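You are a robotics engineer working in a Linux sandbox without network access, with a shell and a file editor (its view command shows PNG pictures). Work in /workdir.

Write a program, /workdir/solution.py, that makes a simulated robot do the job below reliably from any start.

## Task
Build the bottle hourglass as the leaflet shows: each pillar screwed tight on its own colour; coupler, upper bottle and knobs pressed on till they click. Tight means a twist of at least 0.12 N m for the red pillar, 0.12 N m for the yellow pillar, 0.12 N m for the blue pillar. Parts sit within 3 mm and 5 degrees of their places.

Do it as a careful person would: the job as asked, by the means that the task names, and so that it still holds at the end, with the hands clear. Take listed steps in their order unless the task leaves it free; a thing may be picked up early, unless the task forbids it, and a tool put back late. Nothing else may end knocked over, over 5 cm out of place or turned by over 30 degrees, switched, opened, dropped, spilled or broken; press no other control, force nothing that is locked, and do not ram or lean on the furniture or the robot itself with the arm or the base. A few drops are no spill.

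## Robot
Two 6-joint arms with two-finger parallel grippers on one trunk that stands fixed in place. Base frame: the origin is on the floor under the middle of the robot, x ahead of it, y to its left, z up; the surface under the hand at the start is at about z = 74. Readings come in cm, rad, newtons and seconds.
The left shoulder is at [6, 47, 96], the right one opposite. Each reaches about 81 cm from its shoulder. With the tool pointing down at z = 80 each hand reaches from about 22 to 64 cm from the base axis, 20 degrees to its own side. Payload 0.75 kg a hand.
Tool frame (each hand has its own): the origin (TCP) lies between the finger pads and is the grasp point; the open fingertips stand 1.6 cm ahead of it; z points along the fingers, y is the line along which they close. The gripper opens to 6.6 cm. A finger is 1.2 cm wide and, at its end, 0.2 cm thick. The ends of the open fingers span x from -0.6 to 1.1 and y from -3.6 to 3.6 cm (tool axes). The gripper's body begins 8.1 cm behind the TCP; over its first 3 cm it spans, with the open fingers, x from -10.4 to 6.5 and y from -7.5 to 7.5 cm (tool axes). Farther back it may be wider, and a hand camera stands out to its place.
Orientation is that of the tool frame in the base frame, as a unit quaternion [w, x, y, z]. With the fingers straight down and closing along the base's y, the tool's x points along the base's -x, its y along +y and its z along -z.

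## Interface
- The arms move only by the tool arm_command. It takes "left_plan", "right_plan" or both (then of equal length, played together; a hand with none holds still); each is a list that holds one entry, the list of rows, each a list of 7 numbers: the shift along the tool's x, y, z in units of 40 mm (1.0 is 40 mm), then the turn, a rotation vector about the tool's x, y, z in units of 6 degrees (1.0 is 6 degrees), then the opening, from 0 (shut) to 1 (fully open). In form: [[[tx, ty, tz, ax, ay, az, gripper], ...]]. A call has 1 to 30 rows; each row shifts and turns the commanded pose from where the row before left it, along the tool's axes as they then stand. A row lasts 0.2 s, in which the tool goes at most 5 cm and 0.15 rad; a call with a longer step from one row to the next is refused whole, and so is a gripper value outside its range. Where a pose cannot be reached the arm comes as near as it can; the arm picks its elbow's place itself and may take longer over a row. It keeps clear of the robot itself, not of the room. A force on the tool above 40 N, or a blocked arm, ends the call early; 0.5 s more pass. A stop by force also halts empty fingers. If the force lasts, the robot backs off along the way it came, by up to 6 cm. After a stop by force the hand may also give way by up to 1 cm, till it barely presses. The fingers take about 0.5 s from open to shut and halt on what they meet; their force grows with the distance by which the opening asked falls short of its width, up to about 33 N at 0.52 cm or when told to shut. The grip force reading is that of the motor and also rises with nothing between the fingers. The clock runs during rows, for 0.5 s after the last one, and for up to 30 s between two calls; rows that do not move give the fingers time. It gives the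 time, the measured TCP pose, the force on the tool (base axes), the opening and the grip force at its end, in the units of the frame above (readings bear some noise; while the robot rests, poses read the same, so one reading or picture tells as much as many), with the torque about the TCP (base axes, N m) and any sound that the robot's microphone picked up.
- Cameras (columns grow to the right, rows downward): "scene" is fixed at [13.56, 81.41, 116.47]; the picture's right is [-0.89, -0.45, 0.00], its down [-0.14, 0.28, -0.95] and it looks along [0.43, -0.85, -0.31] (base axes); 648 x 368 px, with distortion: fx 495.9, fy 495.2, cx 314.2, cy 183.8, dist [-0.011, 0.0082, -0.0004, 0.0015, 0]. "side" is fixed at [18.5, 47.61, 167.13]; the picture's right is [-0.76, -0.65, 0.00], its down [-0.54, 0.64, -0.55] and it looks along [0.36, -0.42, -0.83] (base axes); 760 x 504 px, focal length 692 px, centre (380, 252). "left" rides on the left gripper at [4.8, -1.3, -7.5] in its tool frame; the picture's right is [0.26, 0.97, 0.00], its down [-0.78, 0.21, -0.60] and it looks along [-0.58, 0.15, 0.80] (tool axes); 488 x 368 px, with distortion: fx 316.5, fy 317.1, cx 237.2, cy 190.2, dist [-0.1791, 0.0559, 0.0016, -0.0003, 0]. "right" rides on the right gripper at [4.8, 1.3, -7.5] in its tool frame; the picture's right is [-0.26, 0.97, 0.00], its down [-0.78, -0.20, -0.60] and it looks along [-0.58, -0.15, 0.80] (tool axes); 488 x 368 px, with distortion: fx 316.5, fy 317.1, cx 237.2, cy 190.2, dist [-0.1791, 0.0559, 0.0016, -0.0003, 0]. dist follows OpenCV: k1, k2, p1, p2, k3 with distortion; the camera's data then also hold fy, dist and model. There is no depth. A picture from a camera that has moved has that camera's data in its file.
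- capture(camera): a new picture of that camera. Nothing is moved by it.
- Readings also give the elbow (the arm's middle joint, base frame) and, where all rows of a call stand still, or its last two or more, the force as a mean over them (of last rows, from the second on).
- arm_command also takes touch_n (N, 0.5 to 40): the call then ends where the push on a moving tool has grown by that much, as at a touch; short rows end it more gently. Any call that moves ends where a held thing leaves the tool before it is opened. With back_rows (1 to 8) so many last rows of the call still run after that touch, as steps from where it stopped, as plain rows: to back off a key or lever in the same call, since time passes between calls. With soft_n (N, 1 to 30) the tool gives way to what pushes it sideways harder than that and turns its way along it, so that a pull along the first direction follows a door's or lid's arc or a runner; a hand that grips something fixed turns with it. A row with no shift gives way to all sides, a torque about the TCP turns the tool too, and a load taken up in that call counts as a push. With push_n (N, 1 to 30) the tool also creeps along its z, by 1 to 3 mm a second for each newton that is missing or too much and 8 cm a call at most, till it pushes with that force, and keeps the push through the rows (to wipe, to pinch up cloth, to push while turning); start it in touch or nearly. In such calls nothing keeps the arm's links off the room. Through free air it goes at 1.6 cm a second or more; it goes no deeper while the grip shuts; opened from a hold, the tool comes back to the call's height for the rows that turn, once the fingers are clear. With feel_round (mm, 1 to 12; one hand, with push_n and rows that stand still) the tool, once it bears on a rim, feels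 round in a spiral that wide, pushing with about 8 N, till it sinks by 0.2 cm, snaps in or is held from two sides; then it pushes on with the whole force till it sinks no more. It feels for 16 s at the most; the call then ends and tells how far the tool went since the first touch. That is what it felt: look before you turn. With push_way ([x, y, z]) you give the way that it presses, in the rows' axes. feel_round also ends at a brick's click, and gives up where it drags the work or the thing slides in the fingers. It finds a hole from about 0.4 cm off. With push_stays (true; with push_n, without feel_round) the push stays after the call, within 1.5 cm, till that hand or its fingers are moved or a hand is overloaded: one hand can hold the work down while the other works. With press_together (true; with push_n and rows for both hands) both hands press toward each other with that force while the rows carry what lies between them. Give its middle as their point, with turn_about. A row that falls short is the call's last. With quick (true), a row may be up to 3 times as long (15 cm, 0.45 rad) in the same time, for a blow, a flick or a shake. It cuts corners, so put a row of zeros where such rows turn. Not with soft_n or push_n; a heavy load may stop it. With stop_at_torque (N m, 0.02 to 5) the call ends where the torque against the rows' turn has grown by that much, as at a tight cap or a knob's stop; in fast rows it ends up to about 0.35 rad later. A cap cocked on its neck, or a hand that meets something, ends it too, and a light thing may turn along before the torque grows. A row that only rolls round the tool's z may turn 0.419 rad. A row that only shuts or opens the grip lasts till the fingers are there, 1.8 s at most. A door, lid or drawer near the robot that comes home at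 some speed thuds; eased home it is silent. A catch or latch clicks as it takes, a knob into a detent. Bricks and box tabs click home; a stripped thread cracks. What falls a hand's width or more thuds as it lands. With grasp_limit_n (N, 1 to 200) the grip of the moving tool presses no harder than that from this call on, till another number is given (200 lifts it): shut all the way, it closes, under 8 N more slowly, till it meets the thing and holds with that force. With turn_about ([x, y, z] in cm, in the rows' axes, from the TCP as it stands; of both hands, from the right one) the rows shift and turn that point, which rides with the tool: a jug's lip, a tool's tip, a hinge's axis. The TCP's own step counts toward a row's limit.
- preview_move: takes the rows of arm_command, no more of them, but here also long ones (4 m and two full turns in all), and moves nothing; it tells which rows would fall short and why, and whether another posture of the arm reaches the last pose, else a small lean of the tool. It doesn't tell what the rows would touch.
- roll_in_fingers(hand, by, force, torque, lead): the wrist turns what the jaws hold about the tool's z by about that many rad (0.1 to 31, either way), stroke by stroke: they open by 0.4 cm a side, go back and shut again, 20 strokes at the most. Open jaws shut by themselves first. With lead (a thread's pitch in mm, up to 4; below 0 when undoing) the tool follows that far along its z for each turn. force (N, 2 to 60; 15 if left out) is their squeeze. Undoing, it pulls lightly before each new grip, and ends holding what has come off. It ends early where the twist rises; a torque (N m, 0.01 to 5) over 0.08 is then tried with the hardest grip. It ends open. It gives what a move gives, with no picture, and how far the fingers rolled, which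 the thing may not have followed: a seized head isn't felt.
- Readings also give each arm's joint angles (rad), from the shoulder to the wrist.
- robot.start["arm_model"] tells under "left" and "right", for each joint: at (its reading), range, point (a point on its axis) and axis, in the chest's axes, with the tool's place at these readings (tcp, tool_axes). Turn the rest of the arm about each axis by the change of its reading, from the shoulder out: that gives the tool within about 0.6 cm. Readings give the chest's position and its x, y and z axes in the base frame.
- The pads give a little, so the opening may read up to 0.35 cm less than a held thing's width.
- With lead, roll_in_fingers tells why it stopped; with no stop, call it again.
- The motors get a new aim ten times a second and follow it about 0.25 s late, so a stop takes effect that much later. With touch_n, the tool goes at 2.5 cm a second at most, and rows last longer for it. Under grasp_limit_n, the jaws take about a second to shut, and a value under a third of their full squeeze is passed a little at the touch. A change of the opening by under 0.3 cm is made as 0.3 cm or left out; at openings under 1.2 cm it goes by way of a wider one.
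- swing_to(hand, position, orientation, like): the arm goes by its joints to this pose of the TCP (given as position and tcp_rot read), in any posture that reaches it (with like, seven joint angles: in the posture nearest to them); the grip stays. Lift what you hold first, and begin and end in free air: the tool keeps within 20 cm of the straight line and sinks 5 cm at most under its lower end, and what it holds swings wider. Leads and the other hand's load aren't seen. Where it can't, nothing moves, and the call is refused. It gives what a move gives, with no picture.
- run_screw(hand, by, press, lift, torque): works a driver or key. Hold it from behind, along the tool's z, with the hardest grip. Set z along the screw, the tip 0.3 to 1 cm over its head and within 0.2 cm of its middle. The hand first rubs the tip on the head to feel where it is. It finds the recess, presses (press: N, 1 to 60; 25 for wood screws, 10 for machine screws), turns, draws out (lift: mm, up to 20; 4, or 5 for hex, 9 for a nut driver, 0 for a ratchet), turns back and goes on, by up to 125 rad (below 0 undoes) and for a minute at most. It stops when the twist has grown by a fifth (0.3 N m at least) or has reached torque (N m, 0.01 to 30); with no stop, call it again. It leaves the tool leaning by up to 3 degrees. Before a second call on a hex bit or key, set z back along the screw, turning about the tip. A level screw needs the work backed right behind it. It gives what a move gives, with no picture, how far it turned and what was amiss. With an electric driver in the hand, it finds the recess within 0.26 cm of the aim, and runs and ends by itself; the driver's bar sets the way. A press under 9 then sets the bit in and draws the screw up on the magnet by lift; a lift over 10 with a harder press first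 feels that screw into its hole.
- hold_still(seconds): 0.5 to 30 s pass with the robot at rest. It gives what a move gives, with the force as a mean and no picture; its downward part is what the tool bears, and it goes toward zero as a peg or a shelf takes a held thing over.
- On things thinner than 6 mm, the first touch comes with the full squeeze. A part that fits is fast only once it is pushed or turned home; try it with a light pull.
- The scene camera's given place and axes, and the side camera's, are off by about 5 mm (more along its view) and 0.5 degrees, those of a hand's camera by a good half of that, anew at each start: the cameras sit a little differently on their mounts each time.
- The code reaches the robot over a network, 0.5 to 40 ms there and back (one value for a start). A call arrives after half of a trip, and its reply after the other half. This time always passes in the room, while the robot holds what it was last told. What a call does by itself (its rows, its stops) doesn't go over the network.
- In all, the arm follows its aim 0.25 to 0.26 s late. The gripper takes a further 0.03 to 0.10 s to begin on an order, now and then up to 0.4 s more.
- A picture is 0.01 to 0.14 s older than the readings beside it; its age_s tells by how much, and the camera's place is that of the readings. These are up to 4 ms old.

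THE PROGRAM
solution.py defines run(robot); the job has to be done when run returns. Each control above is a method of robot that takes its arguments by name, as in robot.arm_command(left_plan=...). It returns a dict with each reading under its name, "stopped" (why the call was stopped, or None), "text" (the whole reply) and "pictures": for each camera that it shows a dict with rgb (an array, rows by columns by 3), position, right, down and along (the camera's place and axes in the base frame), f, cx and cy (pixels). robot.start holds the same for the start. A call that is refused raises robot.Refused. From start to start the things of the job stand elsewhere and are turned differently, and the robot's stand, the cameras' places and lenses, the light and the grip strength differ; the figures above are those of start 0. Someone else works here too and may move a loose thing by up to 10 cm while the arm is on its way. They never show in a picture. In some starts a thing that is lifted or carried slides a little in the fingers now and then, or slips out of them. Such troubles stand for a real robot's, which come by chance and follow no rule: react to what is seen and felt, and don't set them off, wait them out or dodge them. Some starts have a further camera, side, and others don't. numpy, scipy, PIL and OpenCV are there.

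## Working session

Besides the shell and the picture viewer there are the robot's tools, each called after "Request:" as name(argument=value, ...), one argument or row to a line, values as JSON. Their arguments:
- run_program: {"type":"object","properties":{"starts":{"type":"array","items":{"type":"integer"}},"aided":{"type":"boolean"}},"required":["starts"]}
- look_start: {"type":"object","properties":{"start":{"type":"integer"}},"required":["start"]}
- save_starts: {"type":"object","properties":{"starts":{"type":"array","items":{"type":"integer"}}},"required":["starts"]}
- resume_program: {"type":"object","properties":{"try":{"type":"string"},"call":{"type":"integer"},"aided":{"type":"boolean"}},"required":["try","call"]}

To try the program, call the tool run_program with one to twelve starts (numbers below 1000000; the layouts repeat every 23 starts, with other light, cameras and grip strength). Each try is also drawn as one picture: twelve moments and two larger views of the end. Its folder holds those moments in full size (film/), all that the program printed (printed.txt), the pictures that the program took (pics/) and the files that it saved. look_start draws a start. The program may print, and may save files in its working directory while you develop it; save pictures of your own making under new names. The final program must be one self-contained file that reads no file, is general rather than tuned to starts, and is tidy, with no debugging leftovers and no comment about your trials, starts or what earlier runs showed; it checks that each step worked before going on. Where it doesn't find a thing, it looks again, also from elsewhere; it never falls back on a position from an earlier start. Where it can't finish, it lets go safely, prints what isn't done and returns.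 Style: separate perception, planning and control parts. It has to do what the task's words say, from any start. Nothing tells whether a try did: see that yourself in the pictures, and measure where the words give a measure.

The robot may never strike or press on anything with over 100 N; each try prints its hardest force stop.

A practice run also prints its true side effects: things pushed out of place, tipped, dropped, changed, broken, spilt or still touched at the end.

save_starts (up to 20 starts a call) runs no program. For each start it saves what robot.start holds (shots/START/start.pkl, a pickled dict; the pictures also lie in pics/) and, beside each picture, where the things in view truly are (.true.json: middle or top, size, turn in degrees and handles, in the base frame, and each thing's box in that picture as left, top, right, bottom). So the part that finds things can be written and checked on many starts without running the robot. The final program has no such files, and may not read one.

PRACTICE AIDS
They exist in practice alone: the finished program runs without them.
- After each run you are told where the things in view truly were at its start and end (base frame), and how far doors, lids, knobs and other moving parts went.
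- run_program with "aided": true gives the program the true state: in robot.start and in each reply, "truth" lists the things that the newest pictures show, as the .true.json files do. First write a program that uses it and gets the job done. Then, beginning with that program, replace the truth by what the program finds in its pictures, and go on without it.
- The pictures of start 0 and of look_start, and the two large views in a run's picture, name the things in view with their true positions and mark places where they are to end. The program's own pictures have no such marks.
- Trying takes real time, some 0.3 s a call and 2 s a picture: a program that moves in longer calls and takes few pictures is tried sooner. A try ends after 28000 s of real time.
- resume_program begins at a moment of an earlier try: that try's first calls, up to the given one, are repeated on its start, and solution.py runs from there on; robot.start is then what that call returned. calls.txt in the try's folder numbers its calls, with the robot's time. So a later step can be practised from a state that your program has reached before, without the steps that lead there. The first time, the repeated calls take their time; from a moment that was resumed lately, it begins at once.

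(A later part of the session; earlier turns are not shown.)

```bash
cd /workdir; cat src/40_survey.py src/50_planning.py src/55_parts.py
```

```text
LIKELY, SURE = 0.38, 0.5


def resting(shape, rotation, spot, floor):
    """The pose of a shape that rests on a floor with its middle over a spot."""
    middle = rotation[:, 2] * shape.height / 2
    return make_pose([spot[0] - middle[0], spot[1] - middle[1], floor - (shape.points @ rotation[2]).min()], rotation)


def floor_under(spot, things):
    on_tray = any(np.all(np.abs(transform(inverse(body.pose), [*spot[:2], TABLE])[:2]) < TRAY.corners[2])
                  for body in things if body.name == "tray floor")
    return TRAY_FLOOR if on_tray else TABLE


def nearest_pictures(pictures, points, count):
    """The pictures that show some of the points, the fullest and nearest first."""
    def worth(picture):
        share = sample(picture.free_view(), picture.project(points)[None], cv2.INTER_NEAREST).mean()
        return share / np.linalg.norm(picture.camera[:3, 3] - points.mean(0)) ** 2

    return [picture for picture in sorted(pictures, key=worth, reverse=True)[:count] if worth(picture) > 0]


def sweep(pictures, shape, rotations, area, step=0.25, tile=8.0):
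    """Tries a resting shape all over an area; gives the best score, spot and rotation of each patch."""
    if not rotations:
        return []
    ticks = np.arange(step / 2, tile, step) - tile / 2
    shifts = np.stack(np.meshgrid(ticks, ticks), axis=-1).reshape(-1, 2)
    found = []
    for centre in itertools.product(*[np.arange(low + tile / 2, high + tile / 2, tile) for low, high in area]):
        corners = at_height(centre + circle(max(tile / 2, shape.radius), 8), TRAY_FLOOR + shape.height / 2)
        chosen = nearest_pictures(pictures, corners, 3)
        scores = np.zeros((len(rotations), len(shifts)))
        for score, rotation in zip(scores, rotations):
            body, counts = Body("trial", shape, resting(shape, rotation, centre, TABLE + 0.3 * (shape is not TRAY))), 20
            for picture in chosen:
                edges = picture.outline(body, 5)
                edges = edges.where(np.linspace(0, len(edges.points) - 1, 40).astype(int))
                pixels, normals = picture.trace(edges)
                slopes = picture.project(edges.points + np.eye(2, 3)[:, None]) - pixels
                spots = pixels[:, None] + shifts @ slopes.transpose(1, 0, 2)
                free = sample(picture.free_view(), spots, cv2.INTER_NEAREST)
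                score += np.sum(picture.fits(edges, normals, spots) * free, axis=0)
                counts = counts + free.sum(0)
            score /= counts
        best = scores.max(0).reshape(len(ticks), -1).astype(np.float32)
        for k in np.flatnonzero((best == cv2.dilate(best, np.ones((7, 7)))) & (best > 0.15)):
            found.append((best.flat[k], centre + shifts[k], rotations[scores[:, k].argmax()]))
    return sorted(found, key=lambda trial: -trial[0])


def evidence(pictures, body, things):
    """How well pictures bear out a body: about 0.2 by chance and 0.4 to 0.8 where it is."""
    total, count = 0.0, 12
    for picture in pictures:
        edges = picture.edges(body, things, 3)
        if len(edges.points):
            pixels, normals = picture.trace(edges)
            total += picture.fits(edges, normals, pixels[:, None] + [[-0.5], [0.5]] * normals[:, None]).max(1).sum()
            count += len(pixels)
    return total / count


def settle(pictures, body, things, spread, reach=6):
    """Fits a body to the pictures that show it best, and gives the evidence for it."""
    chosen = [copy.copy(picture) for picture in nearest_pictures(pictures, transform(body.pose, body.shape.points[::3]), 4)]
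    Fit(chosen, [Guess([body], np.array(spread))], things).run(reach)
    return evidence(chosen, body, things)


def overlaps(body, things):
    """Whether a body takes up the room of any of the things; it may stand in the stands."""
    for other in things:
        if other.name == "stand":
            continue
        for a, b in ((body, other), (other, body)):
            points = transform(inverse(b.pose) @ a.pose, a.shape.points)
            inside = b.shape.distance(points)
            if isinstance(b.shape, Lathe) and b.shape.height < 4:
                inside = np.maximum(np.hypot(*points[:, :2].T) - b.shape.radius,
                                    np.abs(points[:, 2] - b.shape.height / 2) - b.shape.height / 2)
            if inside.min() < -0.15 and np.mean(inside < 0.1) > 0.1 or np.linalg.norm(a.middle - b.middle) < 0.8:
                return True
    return False


def standing_turns(shape):
    return [about_z(angle * DEG) for angle in range(0, 360 // shape.symmetry, 8)]


def lying_turns(shape):
    count = 12 if shape.height < 4 else 3 * int(shape.height) + 6
    return [about_z(k * 2 * np.pi / count) @ about_y(np.pi / 2) for k in range(count)] if isinstance(shape, Lathe) else []


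def candidates(pictures, shape, rotations, area, things, count):
    """The likeliest resting bodies of a shape that are not among the things, each with its evidence."""
    found, stilts = [], 0.9 * (shape is YOKE)
    for _, spot, rotation in sweep(pictures, shape, rotations, area):
        body = Body("", shape, resting(shape, rotation, spot, floor_under(spot, things) + stilts))
        if len(found) < count and not overlaps(body, things + [other for _, other in found]):
            found.append((settle(pictures, body, things, [0.4, 0.4, 0.03 + stilts, 0.005, 0.005, 0.07]), body))
    return [(score, body) for score, body in found if not overlaps(body, things)]


def find_tray(pictures, side, things):
    """The fittings of the tray on one side, or none if the pictures do not show it."""
    turns = [about_z(angle * DEG) for angle in range(-21, 22, 3)]
    best = SURE, None
    for _, spot, rotation in sweep(pictures, TRAY, turns, [(46, 62), sorted((8 * side, 40 * side))], 0.5)[:3]:
        tray = Body("tray", TRAY, resting(TRAY, rotation, spot, TABLE))
        score = [settle(pictures, tray, things, [0.5, 0.5, 0.03, 0.002, 0.002, 0.05]) for _ in range(2)][-1]
        best = max(best, (score, tray.pose), key=lambda trial: trial[0])
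    return [] if best[1] is None else [Body(b.name, b.shape, best[1] @ b.pose) for b in TRAY_FITTINGS[side]]


def find_parts(pictures, parts, area, things):
    """Gives parts the poses that together explain the pictures best; those not found get None."""
    choices = []
    for shape in dict.fromkeys(part.shape for part in parts):
        alike = [part for part in parts if part.shape is shape]
        found = candidates(pictures, shape, standing_turns(shape), area, things, len(alike) + 2)
        if sum(score > SURE for score, _ in found) < len(alike):
            found += candidates(pictures, shape, lying_turns(shape), area, things, len(alike) + 2)
        found = [(score - LIKELY, body) for score, body in found if score > LIKELY]
        choices.append((alike, list(itertools.combinations(found + [(0, None)] * len(alike), len(alike)))))
    plans = [(0, [])]
    clash = functools.cache(lambda a, b: a is not None and b is not None and overlaps(a, [b]))
    for _, options in choices:
        plans = [(total + sum(score for score, _ in option), bodies + [body for _, body in option])
                 for total, bodies in plans for option in options]
        plans = [plan for plan in plans if not any(clash(*pair) for pair in itertools.combinations(plan[1], 2))]
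        plans = sorted(plans, key=lambda plan: -plan[0])[:60]
    for part, body in zip([part for alike, _ in choices for part in alike], plans[0][1]):
        part.pose = None if body is None else body.pose


def examine(pictures, part, things):
    """Fits a loose part to close pictures, trying a small one every way up; gives the share of its edges found."""
    shape, floor, cameras = part.shape, floor_under(part.middle, things), 1.7 * Fit.CAMERA_SPREAD
    others = [body for body in things if body is not part]
    Fit(pictures, [Guess([part], np.array([0.5, 0.5, 0.15, 0.05, 0.05, 0.05]))], others, cameras).run()
    poses = [part.pose]
    if shape in (KNOB, COUPLER):
        turns = [np.eye(3), about_y(np.pi), *lying_turns(shape)]
        poses += [resting(shape, rotation, part.middle, floor) for rotation in turns]
    trials = [Guess([Body(part.name, shape, pose)], np.array([0.2, 0.2, 0.1, 0.15, 0.15, 0.15])) for pose in poses]
    for guess in trials:
        copies = [copy.copy(picture) for picture in pictures]
        for reach in (6, 1):
            Fit(copies, [guess], others).run(reach)
    best = max(trials, key=lambda guess: np.sum(guess.support - 0.55))
    part.pose = best.bodies[0].pose
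    if tilt_of(part.pose) < (15 if shape is KNOB else 4) * DEG:
        part.pose = turned_about(part.pose, part.middle, aligning(part.pose[:3, 2], UP))
    return share_found(best)


# ======================================================================================
# Planning
# ======================================================================================

@dataclass
class Load:
    """What a hand has between its fingers: their opening, and a shape with its pose in the tool frame."""

    opening: float
    shape: object = None
    pose: np.ndarray = None
    lean: float = np.pi


class Space:
    """The room that one arm has among obstacles."""

    FAR, SAFE, FREE = 3.0, 2.2, 1.5
    FOREARM = np.outer(np.arange(4, 32, 3), UP)

    def __init__(self, arm, obstacles):
        self.arm, self.bodies = arm, list(obstacles)
        self.obstacles = [(body.shape, inverse(body.pose)) for body in obstacles]
        corners = [transform(body.pose, body.shape.points) for body in obstacles]
        self.low = np.array([c.min(0) for c in corners]) - self.FAR
        self.high = np.array([c.max(0) for c in corners]) + self.FAR

    def gaps(self, postures, load, table=True):
        """The least distance to the obstacles and the table at each posture, up to FAR."""
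        cloud, padding = self.arm.gripper.cloud(load.opening)
        if load.shape is not None:
            cloud = np.vstack([cloud, transform(load.pose, load.shape.points)])
        padding = np.r_[padding, np.zeros(len(cloud) - len(padding)), np.full(len(self.FOREARM), 4.5)]
        links = [self.arm.links(q) for q in postures]
        points = np.array([np.vstack([transform(tool, cloud), transform(forearm, self.FOREARM)])
                           for _, forearm, tool in links], np.float32)
        gaps = np.minimum((points[..., 2] - padding).min(1) - TABLE * table, self.FAR)
        lows, highs = points.min(1) - 2, points.max(1) + 2
        for (shape, into), low, high in zip(self.obstacles, self.low, self.high):
            near = np.flatnonzero(np.all((highs > low) & (lows < high), axis=1))
            if len(near):
                within = np.all(np.abs(points[near] - (low + high) / 2) < (high - low) / 2 + padding[:, None], axis=2)
                rows, columns = np.nonzero(within)
                distances = shape.distance(transform(into, points[near[rows], columns])) - padding[columns]
                np.minimum.at(gaps, near[rows], distances)
        return gaps

    def way_out(self, q, load, lift=0.0, ways=()):
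        """The roomiest way from a tight spot into free air: up by `lift`, then along a line or two.

        It gives the least gap on the way and the postures, from q on.
        """
        pose = self.arm.true_pose(q)
        lifted = shifted(pose, lift * UP)
        rise = self.arm.line(q, [lifted]) if lift else []
        if rise is None:
            return -np.inf, []
        rise = [q] + rise
        start, back = self.gaps(rise, Load(load.opening)).min(), -pose[:3, 2]
        flat = unit(back * [1, 1, 0] + 0.05 * UP)
        choices = [[19 * way] for way in (back, unit(back + UP), flat, *ways)]
        best = -np.inf, -np.inf, []
        for shifts in choices + [[26 * UP], [0.7 * flat + UP, 0.7 * flat + 26 * UP]]:
            traced = self.arm.trace(rise[-1], [shifted(lifted, shift) for shift in shifts], 1.2)
            line, gaps = [], np.zeros(0)
            while not np.any(gaps[1:] >= self.FREE) and gaps.min(initial=np.inf) > max(best[0] - 0.1, 0):
                more = [p for p in itertools.islice(traced, 4) if p is not None]
                if not more:
                    break
                line, gaps = line + more, np.r_[gaps, self.gaps(more, load)]
            if np.any(gaps[1:] >= self.FREE):
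                count = np.argmax(gaps[1:] >= self.FREE) + 2
                least = min(start, gaps[:count].min())
                merit = min(least, 1.0) + 0.1 * min(gaps[:count].min(), 1.0) - 0.008 * count
                if merit > best[0]:
                    best = merit, least, rise + line[:count]
        return best[1:]

    def swing_path(self, start, end):
        steps = np.abs(end - start) @ [40, 40, 30, 10, 15, 8] / 2.5
        return list(np.linspace(start, end, int(steps) + 2))

    def detours(self, q):
        """Postures like q, drawn up and back."""
        pose = self.arm.read_pose(q)
        inward = unit((self.arm.shoulder - pose[:3, 3]) * [1, 1, 0])
        found = [q]
        for up, back in list(itertools.product((0, 5, 12, 22), (0, 7, 17)))[1:]:
            via = np.r_[self.arm.nearest_reading(shifted(pose, up * UP + back * inward), q)[:3], q[3:]]
            via[4] -= (via[1:3] - q[1:3]).sum() * np.cos(q[3])
            if np.any(via != q) and np.all(via > self.arm.limits[0] + 0.06) and np.all(via < self.arm.limits[1] - 0.06):
                found.append(via)
        return found

    def route(self, start, end, load):
        """The postures to swing through from start to end, or None."""
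        ends = [(self.arm.true_pose(q)[:3, 3], gap) for q, gap in zip((start, end), self.gaps([start, end], load))]
        known = {}

        def clear(a, b):
            key = a.tobytes() + b.tobytes()
            if key not in known:
                path = self.swing_path(a, b)
                poses = np.array([self.arm.true_pose(q) for q in path])
                needed = np.minimum(self.SAFE, np.min([min(gap, self.FREE) - 0.3 + 0.15 * np.linalg.norm(
                    poses[:, :3, 3] - place, axis=1) for place, gap in ends], axis=0))
                upright = load.shape is None or max(tilt_of(pose @ load.pose) for pose in poses) <= load.lean
                known[key] = (upright and np.all(self.gaps(path[::4], load) >= needed[::4])
                              and np.all(self.gaps(path, load) >= needed))
            return known[key]

        def legs(*stops):
            return [(a, b) for a, b in zip(stops, stops[1:]) if np.any(a != b)]

        routes = [legs(start, a, b, end) for a in self.detours(start) for b in self.detours(end)]
        for route in sorted(routes, key=lambda r: sum(len(self.swing_path(*leg)) + 6 for leg in r)):
            if all(clear(*leg) for leg in route[:1] + route[::-1]):
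                return [b for _, b in route]
        return None


@dataclass
class Grip:
    """A way to hold a part: the tool's pose in the part's frame, the width there and the opening to come with."""

    pose: np.ndarray
    width: float
    opening: float
    drawback: float = 0.0


def grips(spot, pitches, width, opening, depth=0.0, azimuth=0.0):
    """Grips on a spot of a part, which lies `depth` ahead of the TCP; the first pitch is liked best."""
    return [Grip(make_pose(spot, leaning(azimuth, pitch * DEG)) @ make_pose([-0.35, 0, -depth]),
                 width, opening, 0.004 * abs(pitch - pitches[0])) for pitch in pitches]


@dataclass
class Stance:
    """A posture at a part, with the ways between it and free air, each starting at that posture."""

    merit: float
    q: np.ndarray
    loaded: list
    empty: list


def best_stance(space, shape, pose, grip, lift, opening, ways=(), least=0.08):
    """Finds the best turn round a part's axis at which to take it from a pose or leave it there."""
    held = Load(grip.width, shape, inverse(grip.pose))
    turns = np.arange(shape.symmetry) * 2 * np.pi / shape.symmetry
    postures = [q for angle in turns for q in space.arm.postures(pose @ make_pose(rotation=about_z(angle)) @ grip.pose)
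                if abs(q[3]) < 2.4]
    if not postures:
        return None
    gaps = np.minimum(space.gaps(postures, Load(opening)), space.gaps(postures, Load(grip.width)))
    merits = np.minimum(gaps, 1.0) - [space.arm.strain(q) for q in postures]
    around = Space(space.arm, space.bodies + [Body("part", shape, pose)])
    best = None
    for k in [k for k in np.argsort(-merits) if gaps[k] > least][:6]:
        if best and best.merit > merits[k] - 0.05:
            break
        loaded_gap, loaded = space.way_out(postures[k], held, lift, ways)
        empty_gap, empty = around.way_out(postures[k], Load(opening), 0, ways)
        gap = min(loaded_gap, gaps[k], empty_gap + 0.7)
        merit = min(gap, 1.0) - space.arm.strain(postures[k])
        if min(loaded_gap, empty_gap) > least and (best is None or merit > best.merit):
            best = Stance(merit, postures[k], loaded, empty)
    return best


def view_postures(arm, target, distance, swerve, elevation, roll, dodge=9 * DEG):
    """The postures from which the camera looks at a target, swerved from the shoulder's line to it.

    The target lies by `dodge` off the middle of the picture, on the side away from the fingers.
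    """
    along = about_z(heading(target - arm.shoulder) + swerve * DEG) @ about_y(elevation * DEG)[:, 0]
    down = unit(UP - along * along[2])
    axes = np.c_[np.cross(down, along), down, along] @ about_z((roll - 15 * arm.side) * DEG) @ turn([-dodge, 0, 0])
    postures = arm.postures(make_pose(target - distance * along, axes) @ inverse(arm.true_mount()))
    return [q for q in postures if abs(q[3]) < 2.2 and abs(q[5]) < 2.7]


def nearest_view(space, target, least_distance, swerve, elevation, roll, load):
    """The posture in free air that has such a view from the least distance, or None."""
    postures = [q for distance in least_distance * 1.09 ** np.arange(11)
                for q in view_postures(space.arm, target, distance, swerve, elevation, roll)]
    return next((q for q in postures if space.gaps([q], load)[0] > space.SAFE + 0.2), None)


HOVER = 0.6


@dataclass(eq=False)
class Part(Body):
    """A part of the leaflet: its seat in the foot's frame, the side whose hand fits it, and how it does so.

    The part goes onto its base by `depth`, under a push of `force`; carried, it may tilt by `lean`.
    """

    seat: np.ndarray = None
    base: Body = None
    side: int = LEFT
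    grips: list = None
    depth: float = 0.0
    force: float = 4.0
    clicks: bool = False
    lean: float = np.pi


def leaflet(foot):
    """The parts in the order in which they go on the foot."""
    parts = []

    def add(name, shape, height, base, side, holds, depth, spot=(0, 0), **push):
        parts.append(Part(name, shape, None, make_pose([*spot, height]), base, side, holds, depth, **push))
        return parts[-1]

    posts = list(zip(PILLAR_COLOURS, PILLAR_SPOTS))
    pillars = [add(f"{colour} pillar", PILLARS[colour], 1.75, foot, LEFT,
                   grips([0, 0, 10.3], (25, 15, 35, 45), 1.3, 3.4, 0.2), 0.45, spot) for colour, spot in posts]
    cup = add("lower cup", LOWER_CUP, 1.35, foot, RIGHT,
              [grip for y in (2.45, -2.45) for grip in grips([0.15, y, 2.5], (29, 27, 32), 0.4, 1.3, 0.6)], 0.85)
    sand = add("sand bottle", SAND_BOTTLE, 2.64, cup, RIGHT, grips([0, 0, 8.1], (20, 10, 30), 1.7, 2.6, 0.3), 1.0,
               lean=0.5)
    coupler = add("coupler", COUPLER, 10.24, sand, RIGHT, grips([0, 0, 2.1], (27, 25, 30, 22), 2.6, 3.3, 0.9), 1.4,
                  force=26, clicks=True)
    empty = add("empty bottle", EMPTY_BOTTLE, 11.84, coupler, RIGHT,
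                grips([0, 0, 7.9], (60, 50, 70, 40, 80), 4.2, 5.2, 0.6), 1.4, force=26, clicks=True)
    lid = add("upper cup", UPPER_CUP, 19.84, empty, RIGHT, grips([0, 0, 1.95], (60, 50, 70, 40, 80), 1.2, 2.6, 1.15), 1.0)
    yoke = add("yoke", YOKE, 21.34, lid, LEFT,
               [grip for azimuth in (0, np.pi) for grip in grips([2.9, 0, 0.5], (65, 55, 75, 45, 85), 2.1, 3.6, 1.0, azimuth)], 2.8)
    collars = [add(f"collar on the {colour} pillar", COLLAR, 22.34, pillar, LEFT,
                   grips([0, 0, 0.55], (60, 50, 70, 40, 80), 1.8, 3.2, 1.15), 1.8, spot)
               for (colour, spot), pillar in zip(posts, pillars)]
    for (colour, spot), pillar in zip(posts, pillars):
        add(f"knob on the {colour} pillar", KNOB, 23.14, pillar, LEFT,
            grips([0, 0, 1.1], (55, 45, 65, 35, 75, 25, 15, 5), 2.0, 3.4, 0.7), 1.0, spot, force=26, clicks=True)
    return parts


@dataclass
class Transfer:
    """A grip with which a part can be both taken and seated, and the stance and opening for taking it."""

    merit: float
    grip: Grip
    stance: Stance
    opening: float


def gaps_of_frame(foot):
    """The level ways out between the pillars."""
    return [foot.pose[:3, :3] @ level((60 + 120 * k) * DEG) for k in range(3)]


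def seating_stance(space, part, grip, foot):
    return best_stance(space, part.shape, foot.pose @ part.seat, grip, part.depth + HOVER, grip.opening, gaps_of_frame(foot))


def plan_transfer(space, part, foot):
    """The best way to take a part from where it lies to its seat, or None."""
    found = []
    for grip in part.grips:
        for opening in (min(max(grip.opening, grip.width + 1.9), 6.6), grip.opening):
            stance = best_stance(space, part.shape, part.pose, grip, 3.0 if part.shape.height > 12 else 2.0, opening)
            if stance is not None:
                seating = seating_stance(space, part, grip, foot)
                if seating is not None:
                    merit = 0.5 * stance.merit + seating.merit - grip.drawback + 0.1 * (opening - grip.opening)
                    found.append(Transfer(merit, grip, stance, opening))
                if stance.merit > 0.5:
                    break
    return max(found, key=lambda transfer: transfer.merit, default=None)


def onto(pose, target, shape):
    """The least motion that takes a shape from a pose to one that looks the same as the target."""
    rotation = aligning(pose[:3, 2], target[:3, 2])
    if isinstance(shape, Plate):
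        twist = heading((target[:3, :3].T @ rotation @ pose[:3, :3])[:, 0])
        rotation = turn(-target[:3, 2] * wrapped(twist, 2 * np.pi / shape.symmetry)) @ rotation
    middle = transform(pose, shape.middle)
    return make_pose(transform(target, shape.middle) - rotation @ middle, rotation)


def watching_postures(space, points, occluders, load):
    """Two postures from which a camera sees some points well, from different sides."""
    views, target = [], points.mean(0)
    for swerve, elevation in itertools.product(range(-60, 61, 20), (15, 30, 45)):
        q = nearest_view(space, target, 12, swerve, elevation, 0, load)
        if q is not None:
            eye = (space.arm.true_pose(q) @ space.arm.true_mount())[:3, 3]
            seen = 1 - hidden(points, eye, occluders, 0.2).mean()
            views.append(((seen + 0.05) ** 2 / np.linalg.norm(eye - target) * np.cos(elevation * DEG), heading(eye - target), q))
    pair = max(itertools.combinations(views, 2), default=views,
               key=lambda ab: ab[0][0] * ab[1][0] * (abs(np.sin(ab[0][1] - ab[1][1])) + 0.05))
    return [q for _, _, q in sorted(pair, key=lambda view: view[0])]


def foot_path(foot, things, shoulder):
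    """Where to slide the foot's middle, step by step, so that a hand can stand upright over each pillar."""
    cells = np.stack(np.meshgrid(np.arange(27, 64, 0.5), np.arange(-20, 20, 0.5), indexing="ij"), axis=-1)
    points = np.vstack([transform(body.pose, body.shape.points)[:, :2] for body in things if body is not foot])
    room = KDTree(points).query(cells)[0] - FOOT.radius
    pillars = transform(foot.pose, at_height(PILLAR_SPOTS, 0))[:, :2] - foot.pose[:2, 3]
    reach = np.linalg.norm(cells[..., None, :] + pillars - shoulder[:2], axis=-1).max(-1)
    costs = 0.3 * (np.maximum(reach - 53, 0) ** 2 + np.maximum(4 - room, 0) ** 2 + np.maximum(32 - cells[..., 0], 0) ** 2
                   + 0.2 * np.maximum(cells[..., 1] - 4, 0) ** 2)
    tolls, ends = 0.01 + 0.003 * np.maximum(4 - room, 0) ** 3, costs
    for _ in range(150):
        costs = np.minimum(ends, tolls + np.minimum(minimum_filter(costs, footprint=[[0, 1, 0], [1, 0, 1], [0, 1, 0]]),
                                                    minimum_filter(costs, 3) + 0.4 * tolls))
    path = [np.unravel_index(np.linalg.norm(cells - foot.pose[:2, 3], axis=-1).argmin(), costs.shape)]
    while costs[path[-1]] < ends[path[-1]]:
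        around = itertools.product(*[range(max(k - 1, 0), min(k + 2, n)) for k, n in zip(path[-1], costs.shape)])
        path.append(min(around, key=lambda cell: costs[cell]))
    return uniform_filter1d(np.array([cells[cell] for cell in path]), 7, axis=0, mode="nearest")
```

```bash
cd /workdir; cat src/60_hand.py src/65_rig.py src/70_looking.py
```

```text
# ======================================================================================
# Control
# ======================================================================================

class Setback(Exception):
    """A move did not go as planned; the step that made it may be tried again."""


class NoWay(Setback):
    """A move was not begun, since no free way was found for it."""


class JointPlay:
    """How the soft joints trail their aims: they sag, and friction holds them within a band."""

    STIFFNESS = np.array([50, 265, 227, 15, 45, 10.4])
    # Per joint, in mrad: a constant, the sag per N m, the friction and its rise per N m.
    TYPICAL = np.array([[0, 0, 4.8, 0], [0, 2.92, 2.8, 1.37], [0, 2.5, 5, 1],
                        [0, 25, 2.4, 4], [1, 7, 2.5, 2], [0, 0, 4.3, 0]]) / 1000
    SPREAD = np.array([[1, 1, 2, 1], [2, 0.3, 2, 0.3], [2, 0.4, 2.5, 0.4],
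                       [1, 15, 1, 4], [2, 3, 1, 2], [1, 1, 1.5, 1]]) / 1000
    NOISE = np.array([2.5, 2.5, 2.5, 8, 4, 8]) / 1000

    def __init__(self, arm):
        self.arm = arm
        self.terms = self.TYPICAL.copy()
        self.covariance = np.array([np.diag(row ** 2) for row in self.SPREAD])
        self.bias = np.zeros(6)

    def band(self, q):
        """The middle and the half width of the band in which reading minus aim comes to rest."""
        torques = self.arm.gravity_torques(q)
        constant, sag, friction, rise = self.terms.T
        return constant + sag * torques + self.bias, np.maximum(friction + rise * np.abs(torques), 0.001)

    def aim_for(self, q, way, force=(0, 0, 0)):
        """The aim that brings the joints to q, moving this way, with the hand exerting a force."""
        middle, half = self.band(q)
        return q - middle + way * half + self.arm.jacobian(q)[:3].T @ force / 100 / self.STIFFNESS

    def learn(self, q, aim, way, clean, trust=0.8):
        """Takes in the end of a free move; clean marks the joints that had a good run-up."""
        torques = self.arm.gravity_torques(q)
        for j in np.flatnonzero(clean):
            features = np.array([1, torques[j], -way[j], -way[j] * abs(torques[j])])
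            spread = self.covariance[j] @ features
            gain = spread / (features @ spread + self.NOISE[j] ** 2)
            surprise = q[j] - aim[j] - features @ self.terms[j]
            if abs(surprise) < 5 * self.NOISE[j]:
                self.terms[j] += gain * surprise
                self.covariance[j] -= np.outer(gain, spread)
        middle, half = self.band(q)
        lag = q - aim - middle
        self.bias += trust * (lag - np.where(way != 0, -way * half, np.clip(lag, -half, half)))
        self.bias = np.clip(self.bias, -8 * self.NOISE, 8 * self.NOISE)


class Hand:
    """Moves one hand to true poses, making up for its arm's sag and friction."""

    FULL_OPENING = 6.6
    RUN_UP = np.array([10, 12, 12, 14, 14, 14]) / 1000

    def __init__(self, robot, name, start):
        self.robot, self.name = robot, name
        self.arm = ArmModel(name, start)
        self.play = JointPlay(self.arm)
        self.opening = self.FULL_OPENING
        self.way = np.zeros(6)
        self.other = self.held = self.hold = None
        self.gripped, self.way_out, self.heard = 0.0, [], ""
        self.take_readings(start)
        self.aim = self.play.aim_for(self.q, self.way)
        self.goal = self.q

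    @property
    def pose(self):
        return self.arm.true_pose(self.q)

    @property
    def load(self):
        if self.held is None:
            return Load(self.opening)
        return Load(self.width, self.held.shape, self.hold, max(tilt_of(self.held.pose), self.held.lean) + 0.1)

    def bodies(self):
        return self.arm.bodies(self.q, self.width)

    def take_readings(self, reply):
        """The position reading is finer than the joint readings and is used to sharpen them."""
        q = np.delete(np.array(reply[self.name + "_joint angles"], float), 2)
        jacobian = self.arm.jacobian(q)[:3]
        miss = np.array(reply[self.name + "_position"]) - self.arm.read_pose(q)[:3, 3]
        self.q = q + jacobian.T @ np.linalg.solve(jacobian @ jacobian.T + 30 * np.eye(3), miss)
        self.width = reply[self.name + "_grip_width"]
        self.force = np.array(reply[self.name + "_wrist_force"])
        self.reply = reply
        if self.held is not None:
            self.held.pose = self.pose @ self.hold

    def call(self, control, **arguments):
        try:
            self.take_readings(control(**arguments))
        except self.robot.Refused as refusal:
            raise Setback(f"the {self.name} arm refused a move: {refusal}") from refusal
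        self.other.take_readings(self.reply)
        self.heard += self.reply["text"]
        if self.reply["stopped"]:
            for hand in (self, self.other):
                hand.aim = hand.goal = hand.q
        for hand in (self, self.other):
            if hand.held is not None and hand.width < max(hand.gripped - 0.6, 0.4 * hand.gripped):
                lost, hand.held = hand.held, None
                raise Setback(f"the {lost.name} slipped out of the fingers")
        if self.reply["stopped"]:
            raise Setback(f"the {self.name} arm was {self.reply['stopped']}")

    def play_aims(self, aims, **options):
        """Sends joint aims as rows, one each."""
        for first in range(0, len(aims), 30):
            rows = []
            for aim in aims[first:first + 30]:
                step = inverse(self.arm.read_pose(self.aim)) @ self.arm.read_pose(aim)
                rows.append([*step[:3, 3] / 4, *turn_vector(step[:3, :3]) / (6 * DEG),
                             self.opening / self.FULL_OPENING])
                self.aim = aim
            self.call(self.robot.arm_command, **{self.name + "_plan": [np.array(rows).tolist()]}, **options)

    def swing_aim(self, aim):
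        pose = self.arm.read_pose(aim)
        self.call(self.robot.swing_to, hand=self.name, position=pose[:3, 3].tolist(),
                  orientation=np.roll(Rotation.from_matrix(pose[:3, :3]).as_quat(), 1).tolist(),
                  like=np.insert(aim, 2, 0).tolist())
        self.aim = aim

    def swing(self, q):
        """Goes to a posture by the joints, in free air."""
        travel = q - self.q
        self.way = np.sign(travel)
        self.play.bias *= 0.3
        self.swing_aim(self.play.aim_for(q, self.way))
        self.goal = q
        if np.abs(self.q - q)[[0, 1, 2, 4]].max() > 0.12:
            raise Setback(f"the {self.name} arm did not reach its posture")
        self.play.learn(self.q, self.aim, self.way, np.abs(travel) > 0.05)

    def follow(self, postures, pace=2.5, force=None):
        """Goes through postures at a pace in cm a row; a move without force teaches the model of the play."""
        aims, last, run = [self.aim], self.q, np.zeros(6)
        for q in postures:
            way = np.where(np.abs(q - last) > 0.001, np.sign(q - last), self.way)
            run = np.where(way == self.way, run, 0) + np.abs(q - last)
            self.way, last = way, q
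            aims.append(self.play.aim_for(q, way, np.zeros(3) if force is None else force))
        self.play_aims(self.paced(aims, pace))
        self.goal = postures[-1]
        if force is None:
            self.play.learn(self.q, self.aim, self.way * (run > 0.004), run > 0.012)

    def paced(self, aims, pace):
        """Spreads a chain of aims over rows that keep to the pace."""
        poses = [self.arm.read_pose(aim) for aim in aims]
        steps = [difference(b, a) for a, b in zip(poses, poses[1:])]
        rows = [max(np.linalg.norm(s[:3]) / pace, np.linalg.norm(s[3:]) / 0.11,
                    np.abs(b - a).max() / 0.2, 0.01) for s, a, b in zip(steps, aims, aims[1:])]
        times = np.r_[0, np.cumsum(rows)]
        ticks = np.linspace(0, times[-1], int(np.ceil(times[-1])) + 1)[1:]
        return list(np.array([np.interp(ticks, times, column) for column in np.transpose(aims)]).T)

    def move(self, *poses, **options):
        """Goes along straight lines through poses."""
        postures = self.arm.line(self.goal, poses)
        if postures is None:
            raise Setback(f"the {self.name} arm cannot follow the line")
        self.follow(postures, **options)

    def withdraw(self):
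        """Leaves a tight spot by the way that was laid down for it."""
        poses, self.way_out = self.way_out, []
        if poses:
            nearest = np.argmin([np.linalg.norm(pose[:3, 3] - self.pose[:3, 3]) for pose in poses])
            offset = self.pose @ inverse(poses[nearest])
            self.goal = self.q
            self.move(*[offset @ pose for pose in poses[min(nearest + 1, len(poses) - 1):]], pace=1.0)

    def step(self, point, target, force=None):
        """Brings a point that rides with the hand to a place close by.

        The orientation that is asked stays the same, since the robot takes turns only coarsely.
        """
        start, spot = self.q, transform(self.pose, point)
        jacobian = self.arm.jacobian(start)
        follows = np.linalg.inv(jacobian)[:, :3]
        moves = jacobian[:3] + np.cross(jacobian[3:].T, spot - self.pose[:3, 3]).T
        middle, half = self.play.band(start)
        if force is not None:
            middle = middle - jacobian[:3].T @ force / 100 / self.play.STIFFNESS

        def travel(shift):
            centre = self.aim + follows @ shift + middle - start
            return np.clip(0, centre - half, centre + half)

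        shift = np.zeros(3)
        for _ in range(150):
            shift += 0.4 * (target - spot - moves @ travel(shift))
        expected = travel(shift)
        aim = self.arm.nearest_reading(shifted(self.arm.read_pose(self.aim), shift), self.aim)
        self.play_aims(self.paced([self.aim, aim], 0.5))
        moved = self.q - start
        self.way = np.where(np.abs(moved) > 0.0015, np.sign(moved), self.way)
        self.goal = self.q
        if force is None:
            running = np.sign(moved) * (np.abs(moved) > 0.0015) * (moved * expected >= 0)
            self.play.learn(self.q, self.aim, running, np.zeros(6, bool), trust=0.55)

    def home_in(self, point, target, tolerance=0.04, tries=5):
        """Steps till the point is at the place; the height counts half."""
        for _ in range(tries):
            if np.linalg.norm((transform(self.pose, point) - target) * [1, 1, 0.5]) < tolerance:
                return
            self.step(point, target)

    def roll(self, angles):
        """Turns the wrist about the fingers' direction, by one angle a row."""
        self.play_aims([self.aim - np.r_[np.zeros(5), self.arm.side * angle] for angle in np.cumsum(angles)])
        self.goal = np.r_[self.goal[:5], self.q[5]]

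    def grip(self, opening, limit=200):
        self.opening = float(np.clip(opening, 0, self.FULL_OPENING))
        self.play_aims([self.aim] * (3 if limit > 100 else 5), grasp_limit_n=limit)

    def shoot(self):
        data = self.robot.capture(camera=self.name)["pictures"][self.name]
        fingers = [body for body in self.bodies() if body.name == "finger"]
        return Picture(data, self.arm, self.q, fingers + self.other.bodies())


class Rig:
    """Both hands, and what is known of the things round them. The frame is the foot with all that is on it."""

    UNSEEN = Body("all that may stand on the table", box((18, 100), (-80, 80), (0, 99)), np.eye(4))

    def __init__(self, robot):
        self.left, self.right = self.hands = [Hand(robot, name, robot.start) for name in ("left", "right")]
        self.left.other, self.right.other = self.right, self.left
        self.calibration = Calibration([hand.arm for hand in self.hands])
        self.foot = Body("foot", FOOT)
        self.parts = leaflet(self.foot)
        self.frame, self.trays, self.unseen = [self.foot], [], [self.UNSEEN]

    @property
    def things(self):
        return [body for body in [self.foot, *self.trays, *self.parts] if body.pose is not None]

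    def hand_for(self, part):
        return self.left if part.side == LEFT else self.right

    def space(self, hand, without=(), alone=False):
        things = [body for body in self.things if body is not hand.held and body not in without]
        return Space(hand.arm, ROOM + self.unseen + things + ([] if alone else hand.other.bodies()))

    def travel(self, hand, q, beyond=(), first=True):
        """Swings a hand through free air to a posture.

        If it has the first right, the other one makes way, also for the postures beyond.
        """
        if first and Space(hand.arm, hand.other.bodies()).gaps([q, *beyond], hand.load, False).min() < Space.SAFE:
            self.park(hand.other)
        route = self.space(hand).route(hand.goal, q, hand.load)
        if route is None and first:
            self.park(hand.other)
            route = self.space(hand).route(hand.goal, q, hand.load)
        if route is None:
            raise NoWay(f"there is no free way for the {hand.name} hand")
        for posture in route:
            hand.swing(posture)

    def park(self, hand):
        spot = np.array([30, 33 * hand.arm.side, 108])
        q = hand.arm.nearest_posture(make_pose(spot, leaning(heading(spot - hand.arm.shoulder), 70 * DEG)), np.zeros(6))
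        hand.withdraw()
        if np.abs(q - hand.goal).max() > 0.1:
            self.travel(hand, q, first=False)

    def view(self, hand, target, distance, swerve=0, elevation=60, roll=0):
        """A picture of a place, or None if the hand cannot take it so."""
        q = nearest_view(self.space(hand, alone=True), np.array(target, float), distance, swerve, elevation, roll, hand.load)
        if q is None:
            return None
        try:
            self.travel(hand, q)
        except NoWay:
            return None
        return hand.shoot()

    def move_frame(self, foot_pose):
        motion = foot_pose @ np.linalg.inv(self.foot.pose)
        for body in self.frame:
            body.pose = motion @ body.pose


HIGH_VIEWS = ((0, 55, 0), (30, 50, 40), (0, 65, 90), (20, 70, 150), (0, 40, 0), (-30, 50, -40), (0, 65, -90))
LOW_VIEWS = ((0, 45, 0), (40, 35, 20), (-30, 35, -20), (0, 55, 90), (10, 70, -140), (0, 70, 150))
CLOSE_VIEWS = ((25, 45, 0), (-25, 45, 0), (0, 60, 0), (0, 35, 0), (0, 75, 150), (50, 35, 0), (-50, 35, 0))
ROUND_VIEWS = ((55, 35, 0), (-55, 35, 0), (0, 80, 150))
OWN_CAMERA = np.array([0.01] * 3 + [0.02 * DEG] * 3)


def calibrate(rig, hand, views, distance, moved=False):
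    """Looks at the foot from several sides, which tells where it is and how the arm errs; gives the sightings' count."""
    foot, calibration, count = rig.foot, rig.calibration, 0
    for view in views:
        picture = rig.view(hand, [50, -4, 76] if foot.pose is None else foot.middle, distance, *view)
        pose = None if picture is None else find_foot(picture, [])
        if pose is None:
            continue
        if foot.pose is None:
            foot.pose = pose
        if not calibration.places or moved or np.linalg.norm((pose - calibration.foot_pose)[:3, 3]) > 4:
            calibration.new_place(pose)
            moved = False
        rig.move_frame(pose)
        count += calibration.add(picture, [foot], rig.frame)
        rig.move_frame(calibration.foot_pose)
    return count


def find_frame(rig, hand):
    """Looks for the frame till it is seen, farther and farther from where it last stood."""
    if calibrate(rig, hand, HIGH_VIEWS[:2], 24, moved=True):
        return
    for target in itertools.product((50, 34, 62), (0, -18, 18), [TABLE]):
        picture = rig.view(hand, target, 30)
        pose = None if picture is None else find_foot(picture, [])
        if pose is not None:
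            rig.foot.pose = pose if rig.foot.pose is None else rig.foot.pose
            rig.move_frame(pose)
            if calibrate(rig, hand, HIGH_VIEWS[:2], 24, moved=True):
                return
    raise Setback("the foot is not to be seen")


def overview(rig, hand, area, swerve=0):
    """Pictures that cover an area of the table."""
    ticks = [np.linspace(low + 7, high - 7, int((high - low) / 17) + 1) for low, high in area]
    pictures = []
    for k, x in enumerate(ticks[0]):
        for y in ticks[1][::1 - 2 * (k % 2)]:
            reach = np.hypot(x - hand.arm.shoulder[0], y - hand.arm.shoulder[1])
            pictures.append(rig.view(hand, [x, y, 75], 28, swerve, np.clip(112 - reach, 42, 75) - abs(swerve) / 3))
    return [picture for picture in pictures if picture is not None]


def survey(rig, hand):
    """Finds the tray and the parts on a hand's side."""
    side = hand.arm.side
    area, tray = [(31, 71), sorted((2 * side, 50 * side))], []
    missing = [part for part in rig.parts if part.side == side]
    for swerve in (0, 25, -25):
        pictures = overview(rig, hand, area, swerve)
        if not tray:
            tray = find_tray(pictures, side, rig.things)
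            rig.trays += tray
        find_parts(pictures, missing, area, rig.things)
        missing = [part for part in missing if part.pose is None]
        if tray and not missing:
            break


def look_closely(rig, hand, part):
    """Whether a loose part is where it was thought to be; if so, its pose is now known closely."""
    def take(views, count):
        shots = (rig.view(hand, part.middle, 11 + 0.7 * part.shape.height, *view) for view in views)
        return list(itertools.islice(filter(None, shots), count))

    pictures = take(CLOSE_VIEWS, 2)
    found = len(pictures) > 0 and examine(pictures, part, rig.things) > 0.45
    if found and part.shape is KNOB and tilt_of(part.pose) > 0.1:
        found = examine(pictures + take(ROUND_VIEWS, 3), part, rig.things) > 0.45
    return found


def search(rig, hand, part):
    """Finds a loose part: where it was last seen, round that place, or anywhere."""
    areas = [[(24, 72), sorted((-6 * part.side, 50 * part.side))], [(24, 72), (-26, 26)]]
    if part.pose is not None:
        if look_closely(rig, hand, part):
            return
        areas.insert(0, [(middle - 16, middle + 16) for middle in part.middle[:2]])
    for area, swerve in zip(areas + areas, [0] * len(areas) + [25] * len(areas)):
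        part.pose = None
        rig.unseen = [Body("the lost part", box((18, 100), (-80, 80), (0, TRAY_FLOOR + part.shape.height)), np.eye(4))]
        try:
            pictures = overview(rig, hand, area, swerve)
        finally:
            rig.unseen = []
        find_parts(pictures, [part], area, rig.things)
        if part.pose is not None and look_closely(rig, hand, part):
            return
    part.pose = None
    raise Setback(f"the {part.name} is not to be seen")


def sight_part(rig, hand, part):
    """Finds a loose part just ahead of the fingers; gives the motion by which it is off."""
    before, guess = part.pose, Guess([part], np.array([0.4, 0.4, 0.12, 0.01, 0.01, 0.02]))
    picture = hand.shoot()
    for reach in (28, 2):
        Fit([picture], [guess], rig.things, OWN_CAMERA).run(reach)
    if share_found(guess) < 0.35:
        raise Setback(f"the {part.name} is no longer where it was")
    return part.pose @ inverse(before)


def sight_frame(rig, hand, watched=(), loose=()):
    """Measures the frame, loose parts on it and what the hand holds, all as they lie to that hand.

    `watched` are pictures by the other hand. It gives the guesses, the frame's first.
    """
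    pictures = [hand.shoot(), *watched]
    cameras = np.array([OWN_CAMERA] + [1.5 * Fit.CAMERA_SPREAD] * len(watched))
    rig.move_frame(make_pose([*rig.foot.pose[:2, 3], TABLE], about_z(heading(rig.foot.pose[:, 0]))))
    guesses = [Guess(list(rig.frame), np.array([0.35, 0.35, 0.1, 0.003, 0.003, 0.03]))]
    held = []
    if hand.held is not None:
        spread = [0.2, 0.05, 0.2, 0.02, 0.06, 0.02] if hand.held.shape is not KNOB else [0.2, 0.05, 0.2, 0.1, 0.1, 0.1]
        held = [Guess([hand.held], np.array(spread), hand.pose[:3, 3], hand.pose[:3, :3])]
    for reach in (28, 2):
        Fit(pictures, guesses + held, rig.things, cameras).run(reach)
    if loose:
        guesses[0].bodies = [body for body in rig.frame if body not in loose]
        guesses += [Guess([body], np.array([0.15, 0.15, 0.3, 0.02, 0.02, 0.02])) for body in loose]
        Fit(pictures, guesses + held, rig.things, cameras).run(12)
    if held:
        hand.hold = inverse(hand.pose) @ hand.held.pose
    return guesses + held


def watch(rig, hand, postures):
    """Pictures by the other hand, from those of the postures that it can reach while this one keeps still."""
    pictures = []
    for q in postures:
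        try:
            rig.travel(hand.other, q, first=False)
        except NoWay:
            continue
        pictures.append(hand.other.shoot())
    return pictures


def plan_watching(rig, hand, points):
    """Where the other hand can watch points from without standing in this one's way out."""
    far = hand.arm.nearest_posture(hand.way_out[-1], hand.q) if hand.way_out else None
    room = rig.space(hand.other).bodies + ([] if far is None else hand.arm.bodies(far, hand.FULL_OPENING))
    occluders = hand.bodies() + opaque([body for body in rig.things if body is not hand.held])
    return watching_postures(Space(hand.other.arm, room), points, occluders, hand.other.load)
```

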